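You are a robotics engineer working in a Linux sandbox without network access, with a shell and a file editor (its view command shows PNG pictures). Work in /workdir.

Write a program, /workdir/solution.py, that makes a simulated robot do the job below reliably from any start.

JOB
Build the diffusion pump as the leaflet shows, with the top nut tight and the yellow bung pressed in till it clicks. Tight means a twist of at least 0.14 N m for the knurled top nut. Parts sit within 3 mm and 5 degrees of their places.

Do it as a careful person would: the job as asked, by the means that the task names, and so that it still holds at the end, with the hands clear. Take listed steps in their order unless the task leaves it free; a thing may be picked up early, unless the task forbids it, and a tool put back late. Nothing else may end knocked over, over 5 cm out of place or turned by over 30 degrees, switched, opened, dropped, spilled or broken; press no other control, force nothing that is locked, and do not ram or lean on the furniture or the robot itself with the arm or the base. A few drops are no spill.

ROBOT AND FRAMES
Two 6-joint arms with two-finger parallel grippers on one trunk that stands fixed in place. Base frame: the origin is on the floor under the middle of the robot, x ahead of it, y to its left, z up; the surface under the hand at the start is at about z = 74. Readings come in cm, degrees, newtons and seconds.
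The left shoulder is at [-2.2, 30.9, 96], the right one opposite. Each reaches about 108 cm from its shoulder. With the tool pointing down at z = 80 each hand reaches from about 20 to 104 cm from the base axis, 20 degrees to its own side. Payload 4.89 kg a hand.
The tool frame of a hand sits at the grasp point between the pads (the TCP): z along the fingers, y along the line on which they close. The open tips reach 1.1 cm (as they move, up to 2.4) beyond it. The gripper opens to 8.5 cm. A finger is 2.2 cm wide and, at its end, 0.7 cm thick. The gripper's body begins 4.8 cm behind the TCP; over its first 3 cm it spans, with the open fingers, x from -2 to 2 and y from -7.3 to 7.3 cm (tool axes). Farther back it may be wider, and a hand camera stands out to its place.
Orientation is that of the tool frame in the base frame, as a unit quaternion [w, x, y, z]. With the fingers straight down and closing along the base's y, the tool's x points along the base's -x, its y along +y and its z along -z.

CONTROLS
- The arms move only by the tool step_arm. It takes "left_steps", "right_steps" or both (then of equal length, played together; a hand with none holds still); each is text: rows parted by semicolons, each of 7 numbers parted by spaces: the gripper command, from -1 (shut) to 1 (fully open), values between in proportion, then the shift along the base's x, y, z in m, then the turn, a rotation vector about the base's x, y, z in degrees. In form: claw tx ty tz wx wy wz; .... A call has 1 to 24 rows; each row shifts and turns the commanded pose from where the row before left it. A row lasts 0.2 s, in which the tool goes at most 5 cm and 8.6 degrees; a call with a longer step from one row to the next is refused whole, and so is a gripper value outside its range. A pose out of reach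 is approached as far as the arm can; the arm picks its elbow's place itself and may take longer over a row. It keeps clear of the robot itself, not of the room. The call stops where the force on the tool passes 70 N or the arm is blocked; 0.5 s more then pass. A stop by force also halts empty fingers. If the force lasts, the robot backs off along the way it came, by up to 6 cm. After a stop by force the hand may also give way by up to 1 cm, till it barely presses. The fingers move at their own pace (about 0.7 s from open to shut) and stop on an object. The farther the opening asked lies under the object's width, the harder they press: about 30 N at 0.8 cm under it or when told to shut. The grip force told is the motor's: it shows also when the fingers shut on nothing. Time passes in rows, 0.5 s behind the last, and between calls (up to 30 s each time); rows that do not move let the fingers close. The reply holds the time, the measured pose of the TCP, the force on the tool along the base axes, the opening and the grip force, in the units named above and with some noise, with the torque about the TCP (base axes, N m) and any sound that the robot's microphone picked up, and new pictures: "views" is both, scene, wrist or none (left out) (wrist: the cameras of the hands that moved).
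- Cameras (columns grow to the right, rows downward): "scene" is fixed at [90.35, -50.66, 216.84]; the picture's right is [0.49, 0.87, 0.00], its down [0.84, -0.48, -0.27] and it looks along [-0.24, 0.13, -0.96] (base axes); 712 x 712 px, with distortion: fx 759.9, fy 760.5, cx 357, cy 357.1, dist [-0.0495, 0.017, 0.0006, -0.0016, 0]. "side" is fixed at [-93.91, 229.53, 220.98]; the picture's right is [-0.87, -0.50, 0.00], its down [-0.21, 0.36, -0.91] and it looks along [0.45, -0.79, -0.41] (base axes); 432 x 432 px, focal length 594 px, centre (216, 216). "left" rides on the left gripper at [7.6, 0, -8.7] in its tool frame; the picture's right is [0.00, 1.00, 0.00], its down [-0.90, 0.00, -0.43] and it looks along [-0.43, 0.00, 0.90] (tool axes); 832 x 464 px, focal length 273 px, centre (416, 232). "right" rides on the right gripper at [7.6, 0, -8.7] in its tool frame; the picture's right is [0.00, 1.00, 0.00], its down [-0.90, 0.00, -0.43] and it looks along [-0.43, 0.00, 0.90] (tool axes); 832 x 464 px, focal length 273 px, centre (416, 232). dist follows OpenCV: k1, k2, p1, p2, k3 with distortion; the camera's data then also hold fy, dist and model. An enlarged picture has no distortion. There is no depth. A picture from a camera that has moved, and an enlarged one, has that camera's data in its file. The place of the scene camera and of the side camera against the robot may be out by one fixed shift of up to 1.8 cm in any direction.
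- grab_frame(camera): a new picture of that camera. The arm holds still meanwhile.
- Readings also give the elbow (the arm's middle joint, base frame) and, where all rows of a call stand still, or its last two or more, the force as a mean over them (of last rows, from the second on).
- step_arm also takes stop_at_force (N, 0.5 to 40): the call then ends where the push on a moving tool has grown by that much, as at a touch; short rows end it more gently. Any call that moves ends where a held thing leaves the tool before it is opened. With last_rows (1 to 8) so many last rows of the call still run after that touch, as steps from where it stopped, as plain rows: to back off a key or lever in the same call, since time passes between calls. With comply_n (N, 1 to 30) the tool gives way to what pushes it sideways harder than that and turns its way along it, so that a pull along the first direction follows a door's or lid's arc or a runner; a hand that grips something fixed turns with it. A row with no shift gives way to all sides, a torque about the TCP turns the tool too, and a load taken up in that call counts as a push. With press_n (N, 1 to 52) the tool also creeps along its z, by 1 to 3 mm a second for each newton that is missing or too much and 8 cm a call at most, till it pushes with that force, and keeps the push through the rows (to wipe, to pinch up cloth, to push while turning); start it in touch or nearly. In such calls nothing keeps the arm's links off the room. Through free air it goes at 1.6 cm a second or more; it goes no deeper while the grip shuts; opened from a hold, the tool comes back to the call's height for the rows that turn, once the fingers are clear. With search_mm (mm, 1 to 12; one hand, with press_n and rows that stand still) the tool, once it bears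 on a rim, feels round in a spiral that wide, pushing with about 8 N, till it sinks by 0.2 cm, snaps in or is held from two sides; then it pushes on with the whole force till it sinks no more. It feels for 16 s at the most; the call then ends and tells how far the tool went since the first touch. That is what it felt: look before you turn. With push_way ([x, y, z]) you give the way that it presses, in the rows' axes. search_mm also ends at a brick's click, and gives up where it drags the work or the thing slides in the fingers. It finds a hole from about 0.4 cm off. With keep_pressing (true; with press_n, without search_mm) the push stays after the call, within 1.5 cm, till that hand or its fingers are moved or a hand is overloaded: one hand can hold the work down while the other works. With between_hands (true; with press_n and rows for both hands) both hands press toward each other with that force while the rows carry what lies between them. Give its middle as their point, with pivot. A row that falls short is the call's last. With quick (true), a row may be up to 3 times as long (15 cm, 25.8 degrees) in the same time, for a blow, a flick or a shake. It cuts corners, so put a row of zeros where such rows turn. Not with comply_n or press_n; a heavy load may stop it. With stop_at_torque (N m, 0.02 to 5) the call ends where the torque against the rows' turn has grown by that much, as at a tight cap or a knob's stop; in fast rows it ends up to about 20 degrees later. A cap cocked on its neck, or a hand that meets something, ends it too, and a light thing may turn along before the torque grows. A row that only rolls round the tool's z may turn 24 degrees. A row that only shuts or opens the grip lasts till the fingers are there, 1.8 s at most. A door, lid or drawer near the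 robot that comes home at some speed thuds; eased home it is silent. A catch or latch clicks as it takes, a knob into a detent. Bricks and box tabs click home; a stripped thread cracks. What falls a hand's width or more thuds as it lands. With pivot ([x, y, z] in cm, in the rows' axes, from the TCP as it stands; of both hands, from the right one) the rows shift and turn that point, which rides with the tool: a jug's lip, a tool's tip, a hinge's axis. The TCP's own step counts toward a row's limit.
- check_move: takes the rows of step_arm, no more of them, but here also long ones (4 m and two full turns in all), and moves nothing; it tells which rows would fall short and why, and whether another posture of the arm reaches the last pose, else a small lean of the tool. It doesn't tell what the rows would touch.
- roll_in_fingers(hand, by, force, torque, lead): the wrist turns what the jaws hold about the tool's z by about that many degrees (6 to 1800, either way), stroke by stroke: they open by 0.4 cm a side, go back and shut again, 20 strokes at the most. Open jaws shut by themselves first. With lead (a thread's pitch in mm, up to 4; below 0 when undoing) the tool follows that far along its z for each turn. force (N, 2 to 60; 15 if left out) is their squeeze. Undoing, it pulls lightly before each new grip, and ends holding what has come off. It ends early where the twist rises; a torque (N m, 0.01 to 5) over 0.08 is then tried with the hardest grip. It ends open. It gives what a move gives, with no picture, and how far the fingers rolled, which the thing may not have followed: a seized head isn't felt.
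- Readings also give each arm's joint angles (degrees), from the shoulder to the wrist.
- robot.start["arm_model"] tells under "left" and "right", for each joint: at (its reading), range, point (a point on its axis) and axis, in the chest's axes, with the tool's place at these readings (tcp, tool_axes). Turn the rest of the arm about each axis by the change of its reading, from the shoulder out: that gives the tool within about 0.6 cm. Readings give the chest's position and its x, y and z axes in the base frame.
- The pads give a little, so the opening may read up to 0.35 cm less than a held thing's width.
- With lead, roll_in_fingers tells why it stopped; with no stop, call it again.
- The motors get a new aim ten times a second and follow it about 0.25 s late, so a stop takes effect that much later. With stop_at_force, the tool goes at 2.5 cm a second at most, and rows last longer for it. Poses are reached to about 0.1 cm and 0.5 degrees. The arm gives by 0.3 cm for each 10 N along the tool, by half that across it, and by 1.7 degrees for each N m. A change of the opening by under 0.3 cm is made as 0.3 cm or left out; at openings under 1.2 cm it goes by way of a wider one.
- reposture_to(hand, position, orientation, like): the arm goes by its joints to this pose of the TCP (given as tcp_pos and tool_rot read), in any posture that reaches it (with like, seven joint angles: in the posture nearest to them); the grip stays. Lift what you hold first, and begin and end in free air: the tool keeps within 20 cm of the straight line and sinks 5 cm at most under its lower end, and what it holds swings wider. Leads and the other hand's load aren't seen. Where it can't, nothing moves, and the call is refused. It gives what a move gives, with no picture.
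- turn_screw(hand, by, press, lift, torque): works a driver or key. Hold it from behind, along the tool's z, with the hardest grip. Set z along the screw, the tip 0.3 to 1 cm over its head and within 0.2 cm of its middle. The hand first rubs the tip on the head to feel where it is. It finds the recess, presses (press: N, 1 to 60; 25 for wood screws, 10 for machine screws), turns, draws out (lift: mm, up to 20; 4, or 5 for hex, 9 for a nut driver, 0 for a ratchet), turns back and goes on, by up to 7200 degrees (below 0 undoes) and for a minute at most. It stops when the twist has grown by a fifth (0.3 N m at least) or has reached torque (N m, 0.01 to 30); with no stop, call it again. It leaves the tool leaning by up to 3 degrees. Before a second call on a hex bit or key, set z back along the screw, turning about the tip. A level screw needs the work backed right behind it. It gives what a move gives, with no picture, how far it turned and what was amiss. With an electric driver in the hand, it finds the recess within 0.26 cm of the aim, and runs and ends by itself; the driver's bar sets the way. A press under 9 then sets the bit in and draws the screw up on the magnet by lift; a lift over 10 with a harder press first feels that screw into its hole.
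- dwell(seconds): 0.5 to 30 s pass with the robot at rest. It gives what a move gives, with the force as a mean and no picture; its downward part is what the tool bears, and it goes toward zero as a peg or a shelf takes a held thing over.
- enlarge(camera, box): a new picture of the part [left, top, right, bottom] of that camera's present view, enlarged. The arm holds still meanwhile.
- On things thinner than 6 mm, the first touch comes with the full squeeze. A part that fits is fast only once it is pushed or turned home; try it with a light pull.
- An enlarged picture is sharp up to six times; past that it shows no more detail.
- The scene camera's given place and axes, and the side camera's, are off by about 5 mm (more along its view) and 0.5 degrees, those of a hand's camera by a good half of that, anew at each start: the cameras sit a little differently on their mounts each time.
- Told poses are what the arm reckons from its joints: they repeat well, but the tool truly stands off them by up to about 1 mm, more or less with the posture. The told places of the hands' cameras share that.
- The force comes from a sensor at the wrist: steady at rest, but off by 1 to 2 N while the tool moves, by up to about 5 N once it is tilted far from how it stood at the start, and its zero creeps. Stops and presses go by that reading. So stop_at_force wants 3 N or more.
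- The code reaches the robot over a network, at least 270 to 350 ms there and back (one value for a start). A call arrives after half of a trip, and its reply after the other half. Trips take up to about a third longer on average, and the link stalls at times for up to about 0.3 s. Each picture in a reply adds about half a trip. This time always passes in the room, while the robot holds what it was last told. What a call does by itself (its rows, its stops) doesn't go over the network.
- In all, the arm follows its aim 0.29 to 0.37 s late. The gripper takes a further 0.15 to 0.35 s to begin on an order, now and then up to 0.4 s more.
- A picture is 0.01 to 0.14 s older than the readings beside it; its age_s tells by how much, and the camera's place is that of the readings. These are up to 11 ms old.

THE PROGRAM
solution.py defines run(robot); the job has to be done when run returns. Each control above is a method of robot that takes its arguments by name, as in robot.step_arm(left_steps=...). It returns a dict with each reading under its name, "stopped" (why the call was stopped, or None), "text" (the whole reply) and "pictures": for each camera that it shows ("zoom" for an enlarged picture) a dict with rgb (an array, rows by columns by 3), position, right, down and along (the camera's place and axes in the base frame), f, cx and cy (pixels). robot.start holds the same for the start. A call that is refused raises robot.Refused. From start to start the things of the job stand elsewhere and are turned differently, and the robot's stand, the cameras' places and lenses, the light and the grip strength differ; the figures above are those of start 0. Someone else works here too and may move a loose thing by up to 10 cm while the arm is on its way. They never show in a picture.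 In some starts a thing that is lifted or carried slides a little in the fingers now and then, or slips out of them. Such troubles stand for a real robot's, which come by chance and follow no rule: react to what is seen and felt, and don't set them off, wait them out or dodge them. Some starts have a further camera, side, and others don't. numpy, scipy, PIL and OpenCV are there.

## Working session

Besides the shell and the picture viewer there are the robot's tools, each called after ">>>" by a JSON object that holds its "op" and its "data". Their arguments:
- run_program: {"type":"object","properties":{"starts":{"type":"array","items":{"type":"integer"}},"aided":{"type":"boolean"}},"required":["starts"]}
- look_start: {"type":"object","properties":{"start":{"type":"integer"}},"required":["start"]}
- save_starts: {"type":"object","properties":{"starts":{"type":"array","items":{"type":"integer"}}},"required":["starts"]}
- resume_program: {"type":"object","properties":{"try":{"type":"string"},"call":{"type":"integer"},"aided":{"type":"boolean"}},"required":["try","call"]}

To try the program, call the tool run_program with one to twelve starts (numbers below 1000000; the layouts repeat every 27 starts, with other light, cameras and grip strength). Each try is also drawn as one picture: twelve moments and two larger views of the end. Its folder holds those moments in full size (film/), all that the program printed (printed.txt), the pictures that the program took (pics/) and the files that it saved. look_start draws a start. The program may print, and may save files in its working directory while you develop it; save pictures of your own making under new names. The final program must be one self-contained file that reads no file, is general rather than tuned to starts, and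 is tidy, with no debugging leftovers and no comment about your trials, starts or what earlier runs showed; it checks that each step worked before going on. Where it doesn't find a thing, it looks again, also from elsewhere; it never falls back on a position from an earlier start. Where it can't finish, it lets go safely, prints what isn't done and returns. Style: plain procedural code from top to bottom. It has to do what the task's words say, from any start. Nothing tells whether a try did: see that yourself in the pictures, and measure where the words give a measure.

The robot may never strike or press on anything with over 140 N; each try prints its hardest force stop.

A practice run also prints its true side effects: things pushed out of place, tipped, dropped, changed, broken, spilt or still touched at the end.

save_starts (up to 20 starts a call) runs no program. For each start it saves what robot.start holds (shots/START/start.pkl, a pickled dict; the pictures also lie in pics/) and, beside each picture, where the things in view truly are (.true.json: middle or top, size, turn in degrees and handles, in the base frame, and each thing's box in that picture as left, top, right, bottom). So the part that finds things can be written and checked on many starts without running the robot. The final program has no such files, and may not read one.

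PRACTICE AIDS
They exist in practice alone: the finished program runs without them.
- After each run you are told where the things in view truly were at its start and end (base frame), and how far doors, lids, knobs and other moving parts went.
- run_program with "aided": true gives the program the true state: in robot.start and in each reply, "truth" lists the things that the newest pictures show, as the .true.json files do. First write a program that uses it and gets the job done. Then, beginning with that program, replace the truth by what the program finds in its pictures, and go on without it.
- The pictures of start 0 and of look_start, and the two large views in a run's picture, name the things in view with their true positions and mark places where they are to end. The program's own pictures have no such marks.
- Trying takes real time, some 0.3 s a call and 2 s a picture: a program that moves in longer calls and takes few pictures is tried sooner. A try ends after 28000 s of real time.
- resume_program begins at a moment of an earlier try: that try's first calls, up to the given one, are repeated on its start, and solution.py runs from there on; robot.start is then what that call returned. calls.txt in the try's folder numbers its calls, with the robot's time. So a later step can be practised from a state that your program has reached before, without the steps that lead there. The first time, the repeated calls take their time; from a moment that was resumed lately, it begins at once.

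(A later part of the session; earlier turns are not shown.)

```bash
cd /workdir && cat src/a_head.py src/b_vision.py
```

```text
"""Builds the diffusion pump in the leaflet's order.

The hand cameras find the bench, the boiler and the parts by their outlines. Each part is
picked up, measured in the fingers, put on the boiler's axis and checked there.

Lengths are in cm, angles in degrees, all in the base frame. A hand's pose is
[x, y, z, yaw, lean]: the fingers always close along a level line. A part's place is
(foot, axis): the middle of its underside and the direction of its top.
"""
import cv2
import numpy as np
from scipy.optimize import least_squares
from scipy.spatial.transform import Rotation

UP = np.array([0.0, 0.0, 1.0])

# The work cell, measured from the bench's near right corner.
BENCH_Z = 74.0
BENCH_SIZE = np.array([80.0, 126.0])
SHELF_CORNER = np.array([-10.3, 36.0])
FILE_CORNER = np.array([53.0, 12.0, 36.0])
DISH = (69.2, 111.3, 8.5, 4.8)
LEAFLET_WIDTH, LEAFLET_HEIGHT, LEAFLET_DEPTH, LEAFLET_SLOPE = 42.0, 26.5, 19.3, 0.46

# The boiler: heights over the bench, and how far its side port stands from the rod.
ROD_TOP, PORT_TOP, PORT_OUT = 13.8, 4.9, 7.8
# The barrel's coil: its radius, and the heights between which it is wound.
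COIL_RADIUS, COIL_LOW, COIL_HIGH = 3.3, 2.9, 7.2

NUT_TORQUE = 0.2
NUT_PITCH_MM = 1.0


def bored(radius, height):
    return [(0.41, 0), (radius, 0), (radius, height), (0.41, height), (0.35, height - 0.07), (0.35, 0.07)]


def skirt(radius):
    return [(radius - 0.15, 0), (radius, 0), (radius, 0.89), (0.9, 1.5), (0.35, 1.5), (0.35, 0.8), (radius - 0.15, 0.8)]


# Cross sections as (radius, height), counterclockwise.
SECTION = {
    "splash plate": bored(2.2, 0.9),
    "large chimney": bored(1.8, 2.4),
    "large skirt": skirt(2.35),
    "medium chimney": bored(1.3, 2.2),
    "medium skirt": skirt(1.9),
    "small chimney": bored(0.9, 2.0),
    "small skirt": skirt(1.5),
    "top nut": bored(1.1, 1.2),
    "cold cap": [(1.3, 0), (1.65, 0), (1.65, 1.42), (1.45, 1.6), (0, 1.6), (0, 1.2), (1.3, 1.2)],
    "barrel": [(2.62, 0), (2.92, 0), (2.92, 12.4), (2.62, 12.4)],
    "bung": [(0, 0), (2.45, 0), (2.58, 0.7), (2.9, 0.7), (2.9, 0.95), (1.1, 1.0), (1.1, 2.2), (0.9, 2.4), (0, 2.4)],
    "boiler": [(0, 3.0), (4.0, 3.0), (4.0, 3.4), (3.6, 3.4), (3.6, 4.4), (3.15, 4.4), (2.95, 4.2), (2.95, 3.4),
               (0.3, 3.4), (0.3, ROD_TOP - 0.1), (0.2, ROD_TOP), (0, ROD_TOP)],
    "port": [(0, -0.3), (1.5, -0.3), (1.5, 0), (0.85, 0), (0.85, -0.25), (0, -0.25)],
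}
RADIUS = {name: max(r for r, _ in section) for name, section in SECTION.items()}
HEIGHT = {name: max(z for _, z in section) for name, section in SECTION.items()}

# The leaflet's steps: the part, the height of its foot over the bench when it is in place,
# the width at which it is gripped, and the height over its foot that the finger tips go down to.
STEPS = [
    ("splash plate", 3.4, 4.4, 0.15),
    ("large chimney", 4.3, 3.6, 1.0),
    ("large skirt", 5.8, 4.7, 0.15),
    ("medium chimney", 7.3, 2.6, 0.7),
    ("medium skirt", 8.6, 3.8, 0.15),
    ("small chimney", 10.1, 1.8, 0.5),
    ("small skirt", 11.2, 3.0, 0.15),
    ("top nut", 12.7, 2.2, 0.2),
    ("cold cap", 12.7, 3.3, 0.2),
    ("barrel", 3.4, 5.8, 9.4),
    ("bung", 15.1, 2.2, 1.15),
]
PARTS = [step[0] for step in STEPS]
SEAT = {step[0]: BENCH_Z + step[1] for step in STEPS}
WIDTH = {step[0]: step[2] for step in STEPS}
TIP_LEVEL = {step[0]: step[3] for step in STEPS}
COLOURED = {"large skirt", "medium skirt", "small skirt", "cold cap", "barrel", "bung"}

CAMERA_AT = np.array([7.6, 0.0, -8.65])
CAMERA_AXES = np.array([[0, 1, 0], [-0.903, 0, -0.43], [-0.43, 0, 0.903]]).T
CAMERA_F, CAMERA_MIDDLE = 272.8, np.array([416.0, 232.0])
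OPEN = 8.5

# Each arm's upright axis, the side to which its wrist stands off, and where it waits.
ARM_AXIS = {"right": np.array([6.0, -42.0, 96.0]), "left": np.array([6.0, 42.0, 96.0])}
ARM_SIDE = {"right": 1, "left": -1}
REST = {"right": np.array([36.0, -36.0, 116.0, 0, 0]), "left": np.array([36.0, 44.0, 116.0, 0, 0])}
WRIST_BACK = 24.2
HOVER, LIFT = 9.0, 2.5

# The share of a part's outline that has to lie on edges of the picture.
GOOD_FIT = 0.45

world = {}


class Trouble(Exception):
    """A step did not go as it should; the text tells what was seen or felt."""


def unit(vector):
    return vector / np.linalg.norm(vector, axis=-1, keepdims=True)


def turn(degrees):
    return Rotation.from_rotvec(degrees, degrees=True).as_matrix()


def heading(degrees):
    angle = np.radians(degrees)
    return np.stack([np.cos(angle), np.sin(angle), 0 * angle], -1)


def angle_between(a, b):
    return np.degrees(np.arccos(np.clip(a @ b, -1, 1)))


def grid(*spans):
    """All offsets within the given (half span, step) along x, y and z."""
    axes = [np.arange(-round(half / step), round(half / step) + 1) * step for half, step in spans]
    points = np.stack(np.meshgrid(*axes, indexing="ij"), -1).reshape(-1, len(spans))
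    return np.pad(points, ((0, 0), (0, 3 - len(spans))))


def tool_axes(pose):
    """The tool's x, y and z axes as columns, for one pose or many."""
    pose = np.asarray(pose, float)
    ahead, lean = heading(pose[..., 3]), np.radians(pose[..., 4:5])
    along = np.sin(lean) * ahead - np.cos(lean) * UP
    across = heading(pose[..., 3] + 90)
    return np.stack([np.cross(across, along), across, along], -1)


def finger_reach(gap):
    """How far the finger tips stand beyond the TCP at this opening."""
    return np.sqrt(5.75 ** 2 - (gap / 2 - 0.55) ** 2) - 3.3



def to_base(frame, points):
    """Points of a frame [x, y, yaw] that lies on the bench, in the base frame."""
    points, frame = np.asarray(points, float), np.asarray(frame, float)
    origin = frame * [1, 1, 0] + BENCH_Z * UP
    return (origin + points[..., :1] * heading(frame[..., 2]) + points[..., 1:2] * heading(frame[..., 2] + 90)
            + points[..., 2:] * UP)


def to_frame(frame, points):
    return (points - np.array([frame[0], frame[1], BENCH_Z])) @ turn(frame[2] * UP)


def middle_of(name, place):
    return place[0] + place[1] * HEIGHT[name] / 2


def on_axis(z):
    """The point of the boiler's axis at this height."""
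    return np.r_[world["boiler"][:2], z]

# ---------------------------------------------------------------- pictures and outlines

def make_view(picture, mount, gap):
    """A hand camera's picture with its corrected place, its edges and where the fingers cover it."""
    told = np.array(picture["position"]), np.stack([picture[k] for k in ("right", "down", "along")], 1)
    view = {"told": told, "f": picture["f"], "middle": np.array([picture["cx"], picture["cy"]]) - 0.5}
    view["eye"], view["axes"] = mounted(told, mount)
    zoomed = picture["f"] > 1.5 * CAMERA_F
    view["rgb"] = cv2.GaussianBlur(picture["rgb"].astype(np.float32), (0, 0), 1.3 if zoomed else 0.8)
    view["open"] = finger_mask(view, gap)
    return view


def mounted(told, mount):
    return told[0] + told[1] @ mount[:3], told[1] @ turn(mount[3:])


def project(view, points):
    local = (np.asarray(points) - view["eye"]) @ view["axes"]
    return local[..., :2] / np.maximum(local[..., 2:], 0.1) * view["f"] + view["middle"]


def on_level(view, pixels, z):
    """The points at height z that these pixels show."""
    flat = (np.asarray(pixels, float) - view["middle"]) / view["f"]
    rays = np.concatenate([flat, np.ones_like(flat[..., :1])], -1) @ view["axes"].T
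    return view["eye"] + rays * (z - view["eye"][2]) / np.minimum(rays[..., 2:], -1e-3)


def pixels_per_cm(view, point):
    return view["f"] / max((point - view["eye"]) @ view["axes"][:, 2], 1.0)


def lookup(image, pixels, outside=0):
    columns, rows = np.round(pixels[..., 0]).astype(int), np.round(pixels[..., 1]).astype(int)
    inside = (columns >= 0) & (columns < image.shape[1]) & (rows >= 0) & (rows < image.shape[0])
    values = image[rows * inside, columns * inside]
    values[~inside] = outside
    return values


def cover(mask, pixels, grow=0):
    """Clears the mask within the hull of these pixels."""
    hull = cv2.convexHull(np.round(np.clip(pixels, -2e4, 2e4)).astype(np.int32))
    cv2.fillConvexPoly(mask, hull, 0)
    if grow:
        cv2.polylines(mask, [hull], True, 0, 2 * grow)


def finger_mask(view, gap):
    mask = np.ones(view["rgb"].shape[:2], np.uint8)
    mask[:2], mask[-2:], mask[:, :2], mask[:, -2:] = 0, 0, 0, 0
    tip, inner = finger_reach(gap), gap / 2
    blocks = [((-1.2, 1.2), (inner + 0.05, inner + 1.4), (tip - 3.8, tip + 0.1)),
              ((-1.6, 1.6), (inner - 0.1, inner + 3.4), (tip - 6.0, tip - 3.4)),
              ((-2.0, 2.0), (0.0, 7.4), (-8.0, -4.5))]
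    axes = view["told"][1] @ CAMERA_AXES.T
    tcp = view["told"][0] - axes @ CAMERA_AT
    for xs, ys, zs in blocks:
        for side in (-1, 1):
            corners = np.array([[x, side * y, z] for x in xs for y in ys for z in zs])
            cover(mask, project(view, tcp + corners @ axes.T))
    return mask


def edge_maps(view):
    """The picture's edges, and for each of eight directions the distance to the next such edge."""
    if "edges" not in view:
        across = cv2.Sobel(view["rgb"], cv2.CV_32F, 1, 0) / 8
        down = cv2.Sobel(view["rgb"], cv2.CV_32F, 0, 1) / 8
        strongest = (across ** 2 + down ** 2).argmax(2)[..., None]
        across, down = (np.take_along_axis(g, strongest, 2)[..., 0] for g in (across, down))
        view["grain"] = max(float(np.median(np.hypot(across, down))), 0.4)
        edges = cv2.Canny((across * 50).astype(np.int16), (down * 50).astype(np.int16),
                          125 * view["grain"], 225 * view["grain"], L2gradient=True) > 0
        direction = np.arctan2(down, across) / np.pi * 8
        distances = []
        for sector in range(8):
            fits = edges & (np.abs((direction - sector + 4) % 8 - 4) < 1.0)
            distances.append(cv2.distanceTransform((~fits).astype(np.uint8), cv2.DIST_L2, 3))
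        view["edges"], view["strength"], view["distances"] = edges, np.hypot(across, down), np.stack(distances)
    return view["distances"]


def solid_of(name):
    """The cross section as a raster of 50 pixels a cm, with its origin at radius 0 and height -1."""
    solids = world.setdefault("solids", {})
    if name not in solids:
        solid = np.zeros((800, 220), np.uint8)
        cv2.fillPoly(solid, [np.round((np.array(SECTION[name]) + [0, 1]) * 50).astype(np.int32)], 1)
        if name == "barrel":
            solid[int(50 * (COIL_LOW + 1)):int(50 * (COIL_HIGH + 1)), 135:int(50 * COIL_RADIUS)] = 1
        solids[name] = cv2.erode(solid, np.ones((3, 3), np.uint8))
    return solids[name]


def frame_of(axis):
    side = unit(np.cross(axis, [0.0, 1.0, 0.0] if abs(axis[1]) < 0.9 else UP))
    return np.stack([side, np.cross(axis, side), axis], 1)


def outline(name, place, eye):
    """The edge points that show from the eye, from the part's foot, with their tangents and weights."""
    foot, axis = place
    frame = frame_of(axis)
    eye = (eye - foot) @ frame
    section = np.array(SECTION[name], float)
    points, tangents, weights = [], [], []
    faces = unit(np.roll(section, -1, 0) - section)
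    sharp = (faces * np.roll(faces, 1, 0)).sum(1) < 0.9
    for (r, z), (next_r, next_z), shows in zip(section, np.roll(section, -1, 0), sharp):
        if r > 0 and shows:
            ring = heading(np.linspace(0, 360, int(12 + 16 * r), endpoint=False))
            points.append(r * ring + z * UP)
            tangents.append(np.cross(UP, ring))
            weights.append(np.full(len(ring), 0.4 if foot[2] + z * axis[2] < BENCH_Z + 0.1 and axis[2] > 0.9 else 1.0))
        if next_z - z > 0.5 and r > 0:
            cosine = (r + (next_r - r) / (next_z - z) * (eye[2] - z)) / max(np.hypot(eye[0], eye[1]), 1e-6)
            if abs(cosine) < 1:
                share = np.linspace(0.1, 0.9, int(2 + 2.5 * (next_z - z)))[:, None]
                for side in (-1, 1):
                    out = heading(np.degrees(np.arctan2(eye[1], eye[0]) + side * np.arccos(cosine)))
                    low, high = r * out + z * UP, next_r * out + next_z * UP
                    points.append(low + share * (high - low))
                    tangents.append(np.tile(unit(high - low), (len(share), 1)))
                    weights.append(np.full(len(share), 0.6))
    points, tangents, weights = (np.concatenate(a) for a in (points, tangents, weights))
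    steps = np.r_[np.arange(0.05, 1, 0.05), np.arange(1, np.hypot(2 * RADIUS[name], HEIGHT[name]), 0.13)]
    rays = points[:, None] + steps[:, None] * unit(eye - points)[:, None]
    cells = np.stack([np.hypot(rays[..., 0], rays[..., 1]), rays[..., 2] + 1], -1) * 50
    shown = ~lookup(solid_of(name), cells).any(1)
    return points[shown] @ frame.T, tangents[shown] @ frame.T, weights[shown]


def image_normals(view, points, tangents):
    along = project(view, points + 0.01 * tangents) - project(view, points)
    return unit(np.stack([along[:, 1], -along[:, 0]], 1) + 1e-9)


def agreement(view, name, place, offsets, tolerance):
    """For each offset of the place, the share of the outline that lies on like-directed edges."""
    points, tangents, weights = outline(name, place, view["eye"])
    points = points + place[0]
    normals = image_normals(view, points, tangents)
    sector = np.round(np.arctan2(normals[:, 1], normals[:, 0]) / np.pi * 8).astype(int) % 8
    pixels = project(view, points + offsets[:, None])
    seen = lookup(view["open"], pixels) > 0
    columns, rows = (np.round(pixels[..., k]).astype(int) * seen for k in (0, 1))
    near = 1 - (np.minimum(edge_maps(view)[sector, rows, columns], tolerance) / tolerance) ** 2
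    return (near * seen) @ weights / np.maximum(seen @ weights, 0.7 * weights.sum())


def search(view, name, places, offsets, step):
    """The best of these places, each tried at all offsets, with its agreement."""
    tolerance = max(2.0, 1.2 * step * pixels_per_cm(view, places[0][0]))
    best = (-1.0, None)
    for foot, axis in places:
        scores = agreement(view, name, (foot, axis), offsets, tolerance)
        if scores.max() > best[0]:
            best = (scores.max(), (foot + offsets[scores.argmax()], axis))
    return best


def edge_pairs(view, name, place, reach):
    """Outline points, and for each the edge that lies next to it in the picture."""
    edge_maps(view)
    points, tangents, weights = outline(name, place, view["eye"])
    pixels, normals = project(view, points + place[0]), image_normals(view, points + place[0], tangents)
    steps = np.arange(-reach - 1, reach + 1.1, 0.5)
    line = (pixels[:, None] + steps[:, None] * normals[:, None]).astype(np.float32)
    colours = cv2.remap(view["rgb"], line[..., 0], line[..., 1], cv2.INTER_LINEAR, borderMode=cv2.BORDER_REPLICATE)
    slope = np.abs(colours[:, 2:] - colours[:, :-2]).max(2)
    peaks = (slope[:, 1:-1] >= slope[:, :-2]) & (slope[:, 1:-1] > slope[:, 2:])
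    index = (peaks * np.sqrt(slope[:, 1:-1]) * np.exp(-(steps[2:-2] / reach) ** 2)).argmax(1)
    before, at, after = (slope[np.arange(len(index)), index + k] for k in (0, 1, 2))
    shift = steps[index + 2] + 0.25 * np.clip((before - after) / (before - 2 * at + after - 1e-6), -2, 2)
    weights = weights * np.clip(at / view["grain"] / 6 - 0.3, 0, 1) * lookup(view["open"], pixels) * peaks.any(1)
    return points, pixels + shift[:, None] * normals, normals, weights


def misfit(view, points, found, normals, weights, scale):
    error = ((project(view, points) - found) * normals).sum(1) / scale
    return weights * error / np.sqrt(1 + np.abs(error))


def refine(view, name, place, freedom, reaches=(5, 3, 2)):
    """Fits the place to the edges. Each row of freedom is a shift and a turn that it may make."""
    for reach in reaches:
        points, found, normals, weights = edge_pairs(view, name, place, reach)
        pivot = place[1] * HEIGHT[name] / 2

        def errors(amounts):
            move = amounts @ freedom
            moved = place[0] + pivot + move[:3] + (points - pivot) @ turn(move[3:]).T
            return np.r_[misfit(view, moved, found, normals, weights, reach / 4), amounts]

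        move = least_squares(errors, np.zeros(len(freedom)), loss="cauchy", f_scale=1.0, max_nfev=15).x @ freedom
        place = place[0] + pivot + move[:3] - turn(move[3:]) @ pivot, turn(move[3:]) @ place[1]
    return agreement(view, name, place, np.zeros((1, 3)), 2.5)[0], place


SLIDING = np.eye(6)[:2]
FLOATING = np.eye(6)[:3]


def locate(view, name, place, spread, rise=0.0):
    """Finds a part within spread of a place, and within rise over or under it."""
    step = max(spread / 9, 0.06)
    _, place = search(view, name, [place], grid((spread, step), (spread, step), (rise, 2 * step)), step)
    fine = step / 3
    _, place = search(view, name, [place], grid((1.3 * step, fine), (1.3 * step, fine), (min(rise, 2 * step), 2 * fine)), fine)
    return refine(view, name, place, FLOATING if rise else SLIDING)


def colour_fits(view, name, place):
    """Whether the part is brass, copper or yellow if it should be, and grey if not."""
    foot, axis = place
    ring = heading(np.arange(0, 360, 10.0)) @ frame_of(axis).T
    if name == "barrel":
        ring = ring[np.argsort(ring @ (foot - view["eye"]))[:12]]
        face = np.concatenate([foot + axis * z + ring * (COIL_RADIUS - 0.1) for z in (4.5, 5.5, 6.5)])
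    else:
        toward = np.sign((view["eye"] - foot) @ axis)
        face = foot + axis * HEIGHT[name] * (0.5 + 0.4 * toward) + ring * 0.7 * RADIUS[name]
    colours = lookup(view["rgb"], project(view, face))
    warmth = np.median((colours[:, 0] - colours[:, 2]) / (colours.max(1) + 5))
    return warmth > 0.3 if name in COLOURED else warmth < 0.4


def fit_mount(views, foot):
    """How the camera sits on its mount and where the boiler is, from views of it from several sides."""
    places = [locate(view, "boiler", (foot, UP), 1.5, 1.2)[1] for view in views]
    state = np.r_[np.zeros(6), np.mean([place[0][:2] for place in places], 0), np.zeros(3 * len(views))]
    for reach in (4, 3, 2, 2):
        pairs = [edge_pairs(view, "boiler", place, reach) for view, place in zip(views, places)]

        def feet(state):
            return np.r_[state[6:8], BENCH_Z] + state[8:].reshape(-1, 3)

        def errors(state):
            parts = [state[:3] / 0.5, state[3:6] / 0.5, state[8:] / 0.006]
            for view, foot, (points, found, normals, weights) in zip(views, feet(state), pairs):
                view["eye"], view["axes"] = mounted(view["told"], state[:6])
                parts.append(misfit(view, foot + points, found, normals, weights, 0.7))
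            return np.concatenate(parts)

        state = least_squares(errors, state, max_nfev=30).x
        errors(state)
        places = [(foot, UP) for foot in feet(state)]
    scores = [agreement(view, "boiler", place, np.zeros((1, 3)), 2.5)[0] for view, place in zip(views, places)]
    return state[:6], [place[0] for place in places], scores
```

```bash
cd /workdir && cat src/c_room.py src/d_move.py
```

```text
# ---------------------------------------------------------------- room for the arm

def part_posts(name, place):
    """Upright cylinders that hold the part: x, y, radius and top."""
    foot, axis = place
    radius = COIL_RADIUS if name == "barrel" else RADIUS[name]
    slant = np.hypot(axis[0], axis[1])
    top = max(foot[2], foot[2] + axis[2] * HEIGHT[name]) + slant * radius
    shares = np.linspace(0, 1, 1 + int(slant * HEIGHT[name] / 0.9 + 0.7))
    return [(*(foot + share * HEIGHT[name] * axis)[:2], radius, top) for share in shares]


def fixed_posts():
    """Upright cylinders that hold the dish, the boiler and what is built on it."""
    posts = [(*to_base(world["bench"], [DISH[0], DISH[1], 0])[:2], DISH[2], BENCH_Z + DISH[3])]
    if "boiler" in world:
        x, y, yaw = world["boiler"]
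        posts += [(x, y, 4.1, BENCH_Z + 4.5), (x, y, 0.35, BENCH_Z + ROD_TOP)]
        for out, radius in ((PORT_OUT, 1.6), (6.0, 1.1), (4.6, 1.1)):
            posts.append((*(on_axis(0) + out * heading(yaw))[:2], radius, BENCH_Z + PORT_TOP))
    return posts + [post for name in world["built"] for post in part_posts(name, (on_axis(SEAT[name]), UP))]


def outside(*depths):
    """The distance from a block, given how far a point lies outside each of its faces."""
    depths = np.stack(np.broadcast_arrays(*depths))
    return np.linalg.norm(np.maximum(depths, 0), axis=0) + np.minimum(depths.max(0), 0)


def free_space(points, without=None):
    """How far each point is from the nearest thing but the bench top, less a margin for furniture."""
    x, y, z = np.moveaxis(to_frame(world["bench"], points), -1, 0)
    gaps = [outside(x - SHELF_CORNER[0], y - SHELF_CORNER[1]) - 1.5,
            outside(FILE_CORNER[0] - x, y - FILE_CORNER[1], z - FILE_CORNER[2]) - 1.5,
            BENCH_SIZE[0] - 5 - x, y - 1]
    if "leaflet" in world:
        x, y, z = np.moveaxis(to_frame(world["leaflet"], points), -1, 0)
        front = (LEAFLET_SLOPE * z - x) / np.hypot(1, LEAFLET_SLOPE)
        gaps.append(outside(np.maximum(front, z - LEAFLET_HEIGHT), abs(y) - LEAFLET_WIDTH / 2, x - LEAFLET_DEPTH) - 0.5)
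    if "boiler" in world:
        x, y, z = np.moveaxis(to_frame(world["boiler"], points), -1, 0)
        gaps.append(outside(abs(x) - 6.3, abs(y) - 5.3, z - 1.0))
    loose = [post for name, place in world["loose"].items() if name != without for post in part_posts(name, place)]
    for x, y, radius, top in fixed_posts() + loose:
        gaps.append(outside(np.hypot(points[..., 0] - x, points[..., 1] - y) - radius, points[..., 2] - top))
    return np.min(gaps, 0)


def hand_balls(gap, held):
    """Balls that fill the hand and what it holds: middle in the tool frame, and radius."""
    tip, inner = finger_reach(gap), gap / 2
    finger = [(x, inner + 0.35, tip - 0.35, 0.42) for x in (-0.75, 0, 0.75)]
    finger += [(x, inner + 0.65, tip - back, 0.75) for x in (-0.5, 0.5) for back in (1.1, 2.1, 3.1)]
    finger += [(x, inner + 1.5, tip - 5.1, 1.9) for x in (-0.5, 0.5)]
    finger += [(0, inner / 2 + 3.3, tip / 2 - 7, 2.1), (0, 5.0, -9, 2.2), (0, 1.5, -6.9, 2.1), (-4.2, 0.8, -9.7, 1.8)]
    balls = [(x, side * y, z, radius) for x, y, z, radius in finger for side in (-1, 1)]
    balls += [(0, 0, z, 4.2) for z in (-12, -15.5, -19.5, -23.5, -27)] + [(8.05, 0, -10, 2.2), (5.3, 0, -11.5, 1.9)]
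    if held:
        name, foot, axis = held
        end = min(HEIGHT[name] / 2, 2.0)
        radius = np.hypot(RADIUS[name], end)
        balls += [(*(foot + axis * z), radius) for z in np.linspace(end, HEIGHT[name] - end, 4)]
    return np.array(balls)


def arm_balls(hand, poses):
    """Balls that fill the arm at each pose, their radii, and whether the arm reaches the pose."""
    along = tool_axes(poses)[..., 2]
    wrist = poses[:, :3] - WRIST_BACK * along
    x, y, _ = (wrist - ARM_AXIS[hand]).T
    pan = np.degrees(np.arctan2(y, x) - ARM_SIDE[hand] * np.arcsin(np.minimum(13.35 / np.hypot(x, y), 1)))
    ahead, aside = heading(pan), ARM_SIDE[hand] * heading(pan + 90)
    knee = wrist - 9.97 * unit(np.cross(along, heading(pan + 90)))
    out, up = ((knee - ARM_AXIS[hand]) * ahead).sum(1), knee[:, 2] - ARM_AXIS[hand][2]
    span = np.hypot(out, up)
    rise = np.arctan2(up, out) + np.arccos(np.clip((42.5 ** 2 + span ** 2 - 39.2 ** 2) / (85 * span), -1, 1))
    elbow = ARM_AXIS[hand] + 42.5 * (np.cos(rise)[:, None] * ahead + np.sin(rise)[:, None] * UP)
    forearm_end = knee - 13.35 * aside
    links = [(ARM_AXIS[hand] + 13.8 * aside, elbow + 13.8 * aside, 5.6, 10), (elbow + aside, elbow + 13.8 * aside, 6.2, 3),
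             (elbow + 0.7 * aside, forearm_end + 0.7 * aside, 4.8, 12), (forearm_end, knee, 4.6, 4), (knee, wrist, 4.6, 3)]
    balls = np.concatenate([np.linspace(start, end, count, axis=1) for start, end, _, count in links], 1)
    radii = np.concatenate([np.full(count, radius) for _, _, radius, count in links])
    reaches = ((span < 80.8) & (out > 18) & (abs(poses[:, 3] - pan) < 162) & (abs((along * aside).sum(1)) < 0.8))
    return balls, radii, reaches


def clearance(hand, poses, gap, held=None, without=None, floor=-0.3):
    """The room round hand and arm at each pose; far below zero where the pose can't be taken."""
    poses = np.asarray(poses, float)
    flat = poses.reshape(-1, 5)
    own = hand_balls(gap, held)
    balls, radii, reaches = arm_balls(hand, flat)
    balls = np.concatenate([flat[:, None, :3] + own[:, :3] @ tool_axes(flat).transpose(0, 2, 1), balls], 1)
    radii = np.r_[own[:, 3], radii]
    possible = reaches & ((balls[..., 2] - radii).min(1) > BENCH_Z + floor)
    room = np.full(len(flat), -99.0)
    room[possible] = (free_space(balls[possible], without) - radii).min(1)
    return room.reshape(poses.shape[:-1])


def in_sight(poses, point, without=None):
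    """Whether nothing stands between the hand's camera at each pose and this point."""
    eyes = poses[:, :3] + tool_axes(poses) @ CAMERA_AT
    line = point + np.arange(3.0, 30.0)[:, None, None] * unit(eyes - point)
    return free_space(line, without).min(0) > 0.8


def backed_off(poses, distance, rise=0.0):
    """The poses drawn back along the tool and raised."""
    poses = np.array(poses, float)
    poses[..., :3] += rise * UP - distance * tool_axes(poses)[..., 2]
    return poses


def leg(start, end):
    """Poses in small steps from start to end, with the wrist on a straight line, and the rows used up to each."""
    ends = backed_off([start, end], WRIST_BACK)
    change = ends[1] - ends[0]
    count = 2 + int(max(np.linalg.norm(change[:3]), abs(change[3]) / 3, abs(change[4]) / 2.5) / 1.2)
    poses = backed_off(np.linspace(ends[0], ends[1], count), -WRIST_BACK)
    steps = np.diff(poses, axis=0)
    rows = np.maximum(np.linalg.norm(steps[:, :3], axis=1) / 4.6, np.hypot(steps[:, 3], steps[:, 4]) / 8.0)
    return poses, np.r_[0, np.cumsum(rows)]


def find_route(hand, start, goal, gap, held):
    """The corners of a way from start to goal that keeps clear of everything."""
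    def raised(pose, z):
        return np.r_[pose[:2], max(pose[2], z), pose[3:]]

    middle = (start + goal) / 2
    routes = [[start, goal]]
    for z in BENCH_Z + np.arange(16, 44, 4.5):
        over = raised(middle, z) * [1, 1, 1, 1, 0]
        routes += [[start, raised(start, z), raised(goal, z), goal], [start, raised(start, z), over, raised(goal, z), goal]]
    chance = np.random.default_rng(0)
    for z in chance.uniform(BENCH_Z + 12, BENCH_Z + 42, 120):
        via = np.r_[ARM_AXIS[hand][:2] + chance.uniform([40, -25], [80, 25]) + [0, 15 * ARM_SIDE[hand]], z,
                    chance.uniform(*sorted([start[3], goal[3] + 1e-6])), 0]
        leave, arrive = (backed_off(end, *np.maximum(chance.uniform(-10, 10, 2), 0)) for end in (start, goal))
        routes.append([start, leave, via, arrive, goal])
    at_ends = clearance(hand, [start, goal], gap, held)
    for margin, slack in ((2.0, 0.1), (0.7, 0.25), (0.1, 0.5)):
        for corners in routes:
            poses = np.concatenate([leg(a, b)[0] for a, b in zip(corners, corners[1:])])
            need = np.full(len(poses), margin)
            for end, room in zip((start, goal), at_ends):
                near = np.linalg.norm(poses[:, :3] - end[:3], axis=1) < (10 if room > -50 else 4)
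                need[near] = np.minimum(need[near], room - slack)
            if (clearance(hand, poses, gap, held) >= need).all():
                return corners
    raise Trouble("there is no clear way for the arm")


# ---------------------------------------------------------------- moving

def call(control, **arguments):
    world["reply"] = getattr(world["robot"], control)(**arguments)
    return world["reply"]


def measured(hand):
    """The hand's position and axes as the robot reads them."""
    w, x, y, z = world["reply"][hand + "_tool_rot"]
    return np.array(world["reply"][hand + "_tcp_pos"], float), Rotation.from_quat([x, y, z, w]).as_matrix()


def pose_of(hand):
    position, axes = measured(hand)
    pan = world["reply"][hand + "_joint angles"][0]
    yaw = pan + (np.degrees(np.arctan2(-axes[0, 1], axes[1, 1])) - pan + 180) % 360 - 180
    return np.r_[position, yaw, np.degrees(np.arctan2(axes[:, 2] @ heading(yaw), -axes[2, 2]))]


def gap_of(hand):
    return world["reply"][hand + "_finger_gap"]


def drive(hand, poses, **options):
    """Plays the poses as rows, from where the hand stands. Gives the reason if that was stopped."""
    position, axes = measured(hand)
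    rows = []
    for pose in poses:
        spin = Rotation.from_matrix(tool_axes(pose) @ axes.T).as_rotvec(degrees=True)
        rows.append(" ".join(f"{value:.6f}" for value in (world["claw"][hand], *(pose[:3] - position) / 100, *spin)))
        position, axes = pose[:3], tool_axes(pose)
    for first in range(0, len(rows), 24):
        if call("step_arm", **{hand + "_steps": ";".join(rows[first:first + 24])}, **options)["stopped"]:
            break
    check_hold(hand)
    return world["reply"]["stopped"]


def check_hold(hand):
    held = world["held"][hand]
    if held and gap_of(hand) < min(WIDTH[held[0]] - 0.6, 0.8 * WIDTH[held[0]]):
        world["held"][hand] = None
        world["last seen"][held[0]] = measured(hand)[0]
        raise Trouble("it slipped out of the fingers")


def glide(hand, goal, pace=1.0):
    """Moves straight to the goal, starting and ending gently."""
    poses, rows = leg(pose_of(hand), goal)
    time = np.linspace(0, 1, 3 + int(1.25 * rows[-1] / pace))[1:]
    share = (0.5 * time + 0.5 * time ** 2 * (3 - 2 * time)) * rows[-1]
    stopped = drive(hand, np.stack([np.interp(share, rows, column) for column in poses.T], 1))
    if stopped:
        raise Trouble(f"the arm was stopped: {stopped}")


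def feel_to(hand, goal, force, step=0.5):
    """Moves slowly toward the goal. Tells whether it touched something on the way."""
    start = pose_of(hand)
    count = 2 + int(np.linalg.norm(goal[:3] - start[:3]) / step)
    return bool(drive(hand, np.linspace(start, goal, count)[1:], stop_at_force=force))


def travel(hand, goal):
    held = world["held"][hand]
    corners = find_route(hand, pose_of(hand), goal, gap_of(hand), held)
    for before, corner in zip(corners, corners[1:]):
        if np.abs(corner - before).max() > 1e-6:
            glide(hand, corner, 0.7 if held else 1.0)


def set_gap(hand, gap):
    """Opens or shuts the fingers; a gap of 0 grips."""
    world["claw"][hand] = min(2 * gap / OPEN - 1, 1)
    world["held"][hand] = None
    call("step_arm", **{hand + "_steps": ";".join([f"{world['claw'][hand]:.3f} 0 0 0 0 0 0"] * 3)})


def use(hand):
    """Makes way for this hand by sending the other one to its rest."""
    other = "left" if hand == "right" else "right"
    if np.linalg.norm(pose_of(other)[:3] - REST[other][:3]) > 3:
        travel(other, REST[other])


def poses_toward(hand, point, leans):
    """Poses with the TCP at this point, for all ways in which the hand can be turned."""
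    x, y, _ = point - ARM_AXIS[hand]
    yaws = 15 * round(np.degrees(np.arctan2(y, x)) / 15) + np.arange(-180, 181, 7.5)
    return np.array([[*point, yaw, lean] for lean in leans for yaw in yaws])


def look_at(hand, point, distance, yaw=0.0, without=None):
    """Brings the hand to a free view of the point, turned as near to yaw as it can be. Tells whether it could."""
    poses = backed_off(poses_toward(hand, point, (0, 15, -15, 30, -30, 45, -45)), distance)
    room = clearance(hand, poses, OPEN)
    cost = abs(poses[:, 3] - yaw) / 3 + abs(poses[:, 4]) + 60 * ~in_sight(poses, point, without)
    if room.max() > 1.5:
        travel(hand, poses[np.where(room > 1.5, cost, np.inf).argmin()])
    return room.max() > 1.5
```

```bash
cd /workdir && cat src/e_find.py
```

```text
# ---------------------------------------------------------------- finding things

def photograph(hand):
    picture = world["robot"].grab_frame(camera=hand)["pictures"][hand]
    return make_view(picture, world["mount"][hand], gap_of(hand))


def close_up(hand, point, size):
    """An enlarged view that shows about this many cm round the point."""
    position, axes = measured(hand)
    eye, camera_axes = mounted((position + axes @ CAMERA_AT, axes @ CAMERA_AXES), world["mount"][hand])
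    wide = {"eye": eye, "axes": camera_axes, "f": CAMERA_F, "middle": CAMERA_MIDDLE}
    half = np.clip(size / 2 * pixels_per_cm(wide, point), 40, 225) * CAMERA_MIDDLE / CAMERA_MIDDLE[1]
    middle = np.clip(project(wide, point), half, 2 * CAMERA_MIDDLE - half)
    box = [int(round(value)) for value in (*(middle - half), *(middle + half))]
    picture = world["robot"].enlarge(camera=hand, box=box)["pictures"]["zoom"]
    return make_view(picture, world["mount"][hand], gap_of(hand))


def fit_borders(views, borders, frame, span):
    """The frame in which the borders (start, end, bright side) run between dark and bright, and their contrast."""
    lines = [np.linspace(start, end, int(np.linalg.norm(np.subtract(end, start)) / 1.5)) for start, end, _ in borders]
    points = np.concatenate(lines)
    sides = np.concatenate([np.tile(border[2], (len(line), 1)) for border, line in zip(borders, lines)])
    for step, angle, width in ((1.6, 4.0, 1.5), (0.5, 1.0, 0.7), (0.15, 0.3, 0.35)):
        frames = frame + grid((span, step), (span, step), (3 * angle, angle))
        total, count = np.zeros(len(frames)), np.zeros(len(frames))
        for view in views:
            light = np.where(view["open"] > 0, np.log(view["rgb"].mean(2) + 10), np.nan)
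            for chunk in np.array_split(np.arange(len(frames)), 1 + len(frames) // 2000):
                bright, dark = (lookup(light, project(view, to_base(frames[chunk, None], points + way * sides)), np.nan)
                                for way in (width, -width))
                total[chunk] += np.nansum(np.clip(bright - dark, -0.8, 0.8), 1)
                count[chunk] += np.isfinite(bright - dark).sum(1)
        frame, span = frames[total.argmax()], 1.3 * step
    return frame, total.max() / max(count[total.argmax()], 0.4 * len(points))


def fit_bench(views, frame, span):
    depth, width = 0.6 * BENCH_SIZE[0], BENCH_SIZE[1]
    borders = [((0, 0, 0), (0, width, 0), (-1, 0, 0)), ((0, 0, 0), (depth, 0, 0), (0, -1, 0)),
               ((0, width, 0), (depth, width, 0), (0, 1, 0))]
    return fit_borders(views, borders, frame, span)


def fit_leaflet(views, frame, span):
    half, rise = LEAFLET_WIDTH / 2, 9.0
    borders = [((0, -half, 0.3), (0, half, 0.3), unit(np.array([LEAFLET_SLOPE, 0, 1])))]
    borders += [((0, y, 0.3), (LEAFLET_SLOPE * rise, y, rise), (0, -np.sign(y), 0)) for y in (-half, half)]
    return fit_borders(views, borders, frame, span)


MAP_SCALE, MAP_LEVEL = 4, 1.2


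def map_cells(points, eye=None):
    """Where points lie on the bench map; with an eye, where they hide the bench from it."""
    if eye is not None:
        points = eye + (points - eye) * (eye[2] - BENCH_Z - MAP_LEVEL) / np.maximum(eye[2] - points[..., 2:], 1.0)
    return to_frame(world["bench"], points)[..., 1::-1] * MAP_SCALE


def map_point(cell):
    return to_base(world["bench"], [cell[1] / MAP_SCALE, cell[0] / MAP_SCALE, MAP_LEVEL])


def bench_map(view):
    """The view redrawn as a plan of the bench, and where that plan shows neither furniture nor the boiler."""
    rows, columns = np.mgrid[:BENCH_SIZE[0] * MAP_SCALE, :BENCH_SIZE[1] * MAP_SCALE] / MAP_SCALE
    points = to_base(world["bench"], np.stack([rows, columns, 0 * rows + MAP_LEVEL], -1))
    pixels = project(view, points).astype(np.float32)
    colours = cv2.remap(view["rgb"], pixels[..., 0], pixels[..., 1], cv2.INTER_LINEAR)
    rays = unit(points - view["eye"])
    seen = lookup(view["open"], pixels) * (rays[..., 2] < -0.42) * (rays @ view["axes"][:, 2] > 0.3)
    seen = cv2.erode(seen.astype(np.uint8), np.ones((5, 5), np.uint8))
    seen[:12], seen[-24:], seen[:, :12], seen[:, -12:] = 0, 0, 0, 0
    blocks = [to_base(world["bench"], [(x, y, z) for x in (FILE_CORNER[0] - 1, BENCH_SIZE[0])
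                                       for y in (0, FILE_CORNER[1] + 1) for z in (0, FILE_CORNER[2])])]
    if "leaflet" in world:
        side = [(0, 0), (LEAFLET_DEPTH, 0), (LEAFLET_SLOPE * LEAFLET_HEIGHT, LEAFLET_HEIGHT), (LEAFLET_DEPTH, LEAFLET_HEIGHT / 2)]
        blocks.append(to_base(world["leaflet"], [(x, y * LEAFLET_WIDTH, z) for x, z in side for y in (-0.5, 0.5)]))
    if "boiler" in world:
        blocks.append(to_base(world["boiler"], [(x, y, z) for x in (-6.3, 6.3) for y in (-5.3, 5.3) for z in (0, 0.8)]))
    for block in blocks:
        cover(seen, map_cells(block, view["eye"]), 2)
    hide(seen, fixed_posts(), view["eye"])
    return colours, seen


def hide(mask, posts, eye, grow=2):
    for x, y, radius, top in posts:
        ring = radius * heading(np.arange(0, 360, 20.0))
        cover(mask, map_cells(np.concatenate([ring + [x, y, BENCH_Z], ring + [x, y, top]]), eye), grow)


def patches(mask, least):
    """The middles of the mask's patches of at least so many square cm, the largest first."""
    _, _, stats, middles = cv2.connectedComponentsWithStats(mask.astype(np.uint8))
    areas = stats[1:, cv2.CC_STAT_AREA] / MAP_SCALE ** 2
    return [map_point(middles[1 + index]) for index in np.argsort(-areas) if areas[index] >= least]


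def standing_out(colours, seen):
    """Where the plan is sharply brighter, or more coloured, than the bench round it."""
    value = colours.max(2)
    ground = cv2.medianBlur(np.where(seen > 0, value, np.median(value[seen > 0])).astype(np.uint8), 11 * MAP_SCALE + 1)
    darkest_near = cv2.erode(np.where(seen > 0, value, 255).astype(np.uint8), np.ones((7, 7), np.uint8))
    bright = (value > 1.25 * ground + 12) & (value > 1.4 * darkest_near + 12)
    marked = (seen > 0) & (bright | (colours[..., 0] - colours[..., 2] > 0.4 * value + 10))
    return cv2.morphologyEx(marked.astype(np.uint8), cv2.MORPH_CLOSE, np.ones((3, 3), np.uint8))


def find_bench():
    """Finds the bench by its edges, from near the robot. Gives the views."""
    glide("left", REST["left"])
    views = []
    for aside in ([0, 0, 0, 0, 0], [0, 8, 6, 0, -10], [4, 20, 6, 0, -10]):
        glide("right", REST["right"] + aside)
        views.append(photograph("right"))
        bench, contrast = fit_bench(views, np.array([35.0, -80.0, 0.0]), 36)
        if contrast > 0.3:
            world["bench"] = bench
            return views
    raise Trouble("the bench was not found")


def find_leaflet_and_boiler():
    """Finds the leaflet by its edges and the boiler by its blue plate. Gives the views and the boiler's rough foot."""
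    views = []
    for spot in ((25, 63, 0), (33, 50, 0), (33, 76, 0), (18, 70, 0)):
        travel("right", np.r_[to_base(world["bench"], spot)[:2], BENCH_Z + 38, 0, 25])
        views.append(photograph("right"))
        middle = to_base(world["bench"], [BENCH_SIZE[0] - 28, BENCH_SIZE[1] / 2, 0])
        world["leaflet"], contrast = fit_leaflet(views, np.r_[middle[:2], world["bench"][2]], 24)
        colours, seen = bench_map(views[-1])
        blue = (seen > 0) & (colours[..., 2] > 1.4 * colours[..., 0] + 12)
        plates = patches(cv2.morphologyEx(blue.astype(np.uint8), cv2.MORPH_CLOSE, np.ones((35, 35), np.uint8)), 30)
        if contrast > 0.4 and plates:
            foot = np.r_[plates[0][:2], BENCH_Z]
            score, (foot, _) = locate(close_up("right", foot + 4 * UP, 22), "boiler", (foot, UP), 4.0, 1.0)
            if score > 0.35:
                return views, np.r_[foot[:2], BENCH_Z]
    raise Trouble("the leaflet and the boiler were not both found")


def learn_cell():
    """Finds the fixed things, and fits them again once the right camera's place on the hand is known."""
    bench_views = find_bench()
    leaflet_views, foot = find_leaflet_and_boiler()
    measure_boiler(foot)
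    for view in bench_views + leaflet_views:
        view["eye"], view["axes"] = mounted(view["told"], world["mount"]["right"])
    world["bench"], _ = fit_bench(bench_views, world["bench"], 3)
    world["leaflet"], _ = fit_leaflet(leaflet_views, world["leaflet"], 3)


def measure_boiler(foot):
    """Looks at the boiler from several sides, to learn its axis and how the right camera sits on the hand."""
    world["boiler"] = np.r_[foot[:2], world["bench"][2] - 90]
    for swing in (0, 30, -30):
        views = []
        for yaw, back, side, height in ((0, 2, 0, 28), (-90, 2, 0, 23), (0, 2, 7, 22), (90, 2, 0, 23), (0, 0, 0, 20)):
            pose = np.r_[to_base([*foot[:2], yaw + swing], [-back, side, height]), yaw + swing, 0]
            if clearance("right", pose, OPEN) > 1.5:
                travel("right", pose)
                views.append(close_up("right", foot + 8 * UP, 0.7 * height))
        if len(views) >= 3:
            mount, feet, scores = fit_mount(views, foot)
            if min(scores) > 0.45:
                break
    else:
        raise Trouble("the boiler could not be measured")
    angles = np.arange(-180, 180, 1.5)
    ports = PORT_OUT * heading(angles)
    fits = sum(agreement(view, "port", (foot + PORT_TOP * UP, UP), ports, 6.0) for view, foot in zip(views, feet))
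    world["mount"]["right"], world["boiler"] = mount, np.r_[feet[-1][:2], angles[fits.argmax()]]


def recognise(hand, point, names, size):
    """Takes a close look at this point and notes which of the parts is there. Gives its name, if any fits."""
    view = close_up(hand, point, size)
    rise = 0.0 if world["mount"][hand].any() else 1.0
    best = (GOOD_FIT, None, None)
    for name in names:
        score, place = locate(view, name, (np.r_[point[:2], BENCH_Z], UP), 1.8, rise)
        if score > best[0] and colour_fits(view, name, place):
            best = (score, name, (np.r_[place[0][:2], BENCH_Z], UP))
    if best[1]:
        note_loose(*best[1:])
    return best[1]


def small_parts():
    return [name for name in PARTS if name != "barrel" and name not in world["built"]]


def find_barrel(hand, view, points):
    """Looks whether the barrel stands where it would show at one of these points."""
    best = (0.3, None)
    for point in points:
        feet = on_level(view, np.tile(project(view, point), (3, 1)), BENCH_Z + np.array([[4.0], [8.0], [12.0]]))
        score, place = search(view, "barrel", [(np.r_[foot[:2], BENCH_Z], UP) for foot in feet], grid((3.5, 0.3), (3.5, 0.3)), 0.3)
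        if score > best[0] and colour_fits(view, "barrel", place):
            best = (score, place)
    if best[1] is not None:
        measure(hand, "barrel", best[1])


def measure(hand, name, place):
    """Takes a close look at a part near this place and notes where it is. Tells whether it was there."""
    if name == "barrel":
        return recognise(hand, middle_of(name, place), [name], 17) == name
    return recognise(hand, middle_of(name, place), small_parts(), 2 * RADIUS[name] + 4) == name


def note_loose(name, place):
    """Notes a part's place, and forgets any other part that was thought to be there."""
    for other, other_place in list(world["loose"].items()):
        if np.linalg.norm((middle_of(other, other_place) - middle_of(name, place))[:2]) < 0.7 * (RADIUS[name] + RADIUS[other]):
            del world["loose"][other]
    world["loose"][name] = place


def scan(hand):
    """Brings the list of loose parts up to date with what the hand's camera sees."""
    view = photograph(hand)
    colours, seen = bench_map(view)
    marked = standing_out(colours, seen)

    def unexplained():
        rest = marked.copy()
        hide(rest, [post for item in world["loose"].items() for post in part_posts(*item)], view["eye"], 3)
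        return patches(rest, 0.9)

    for name, place in list(world["loose"].items()):
        if name in world["loose"] and plainly_gone(view, seen, marked, name, place) and not measure(hand, name, place):
            world["loose"].pop(name, None)
    if "barrel" not in world["built"]:
        find_barrel(hand, view, unexplained())
    tried = []
    while len(tried) < 16:
        fresh = [point for point in unexplained() if all(np.linalg.norm(point - old) > 1 for old in tried)]
        if not fresh:
            return
        tried.append(fresh[0])
        recognise(hand, fresh[0], small_parts(), 9)


def plainly_gone(view, seen, marked, name, place):
    """Whether the part's place is in full view and shows no part."""
    spot, free = np.ones_like(seen), seen.copy()
    hide(spot, part_posts(name, place), view["eye"], 0)
    hide(free, [post for item in world["loose"].items() if item[0] != name for post in part_posts(*item)], view["eye"])
    spot = spot == 0
    return spot.any() and free[spot].mean() > 0.9 and marked[spot].mean() < 0.1


def survey(wanted):
    """Looks over the bench, from ever new places, until the wanted parts are found."""
    spots = [(x, y, 0) for x, y in ((40, 63), (42, 36), (42, 92), (60, 30), (60, 98), (20, 40), (20, 86))]
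    lost = [world["last seen"][name] * [1, 1, 0] + BENCH_Z * UP for name in wanted if name in world["last seen"]]
    use("right")
    for yaw, distance in ((0, 32), (70, 24), (-70, 24), (140, 30)):
        for point in lost + list(to_base(world["bench"], spots)):
            if all(name in world["loose"] for name in wanted):
                return
            if look_at("right", point, distance, yaw):
                scan("right")
```

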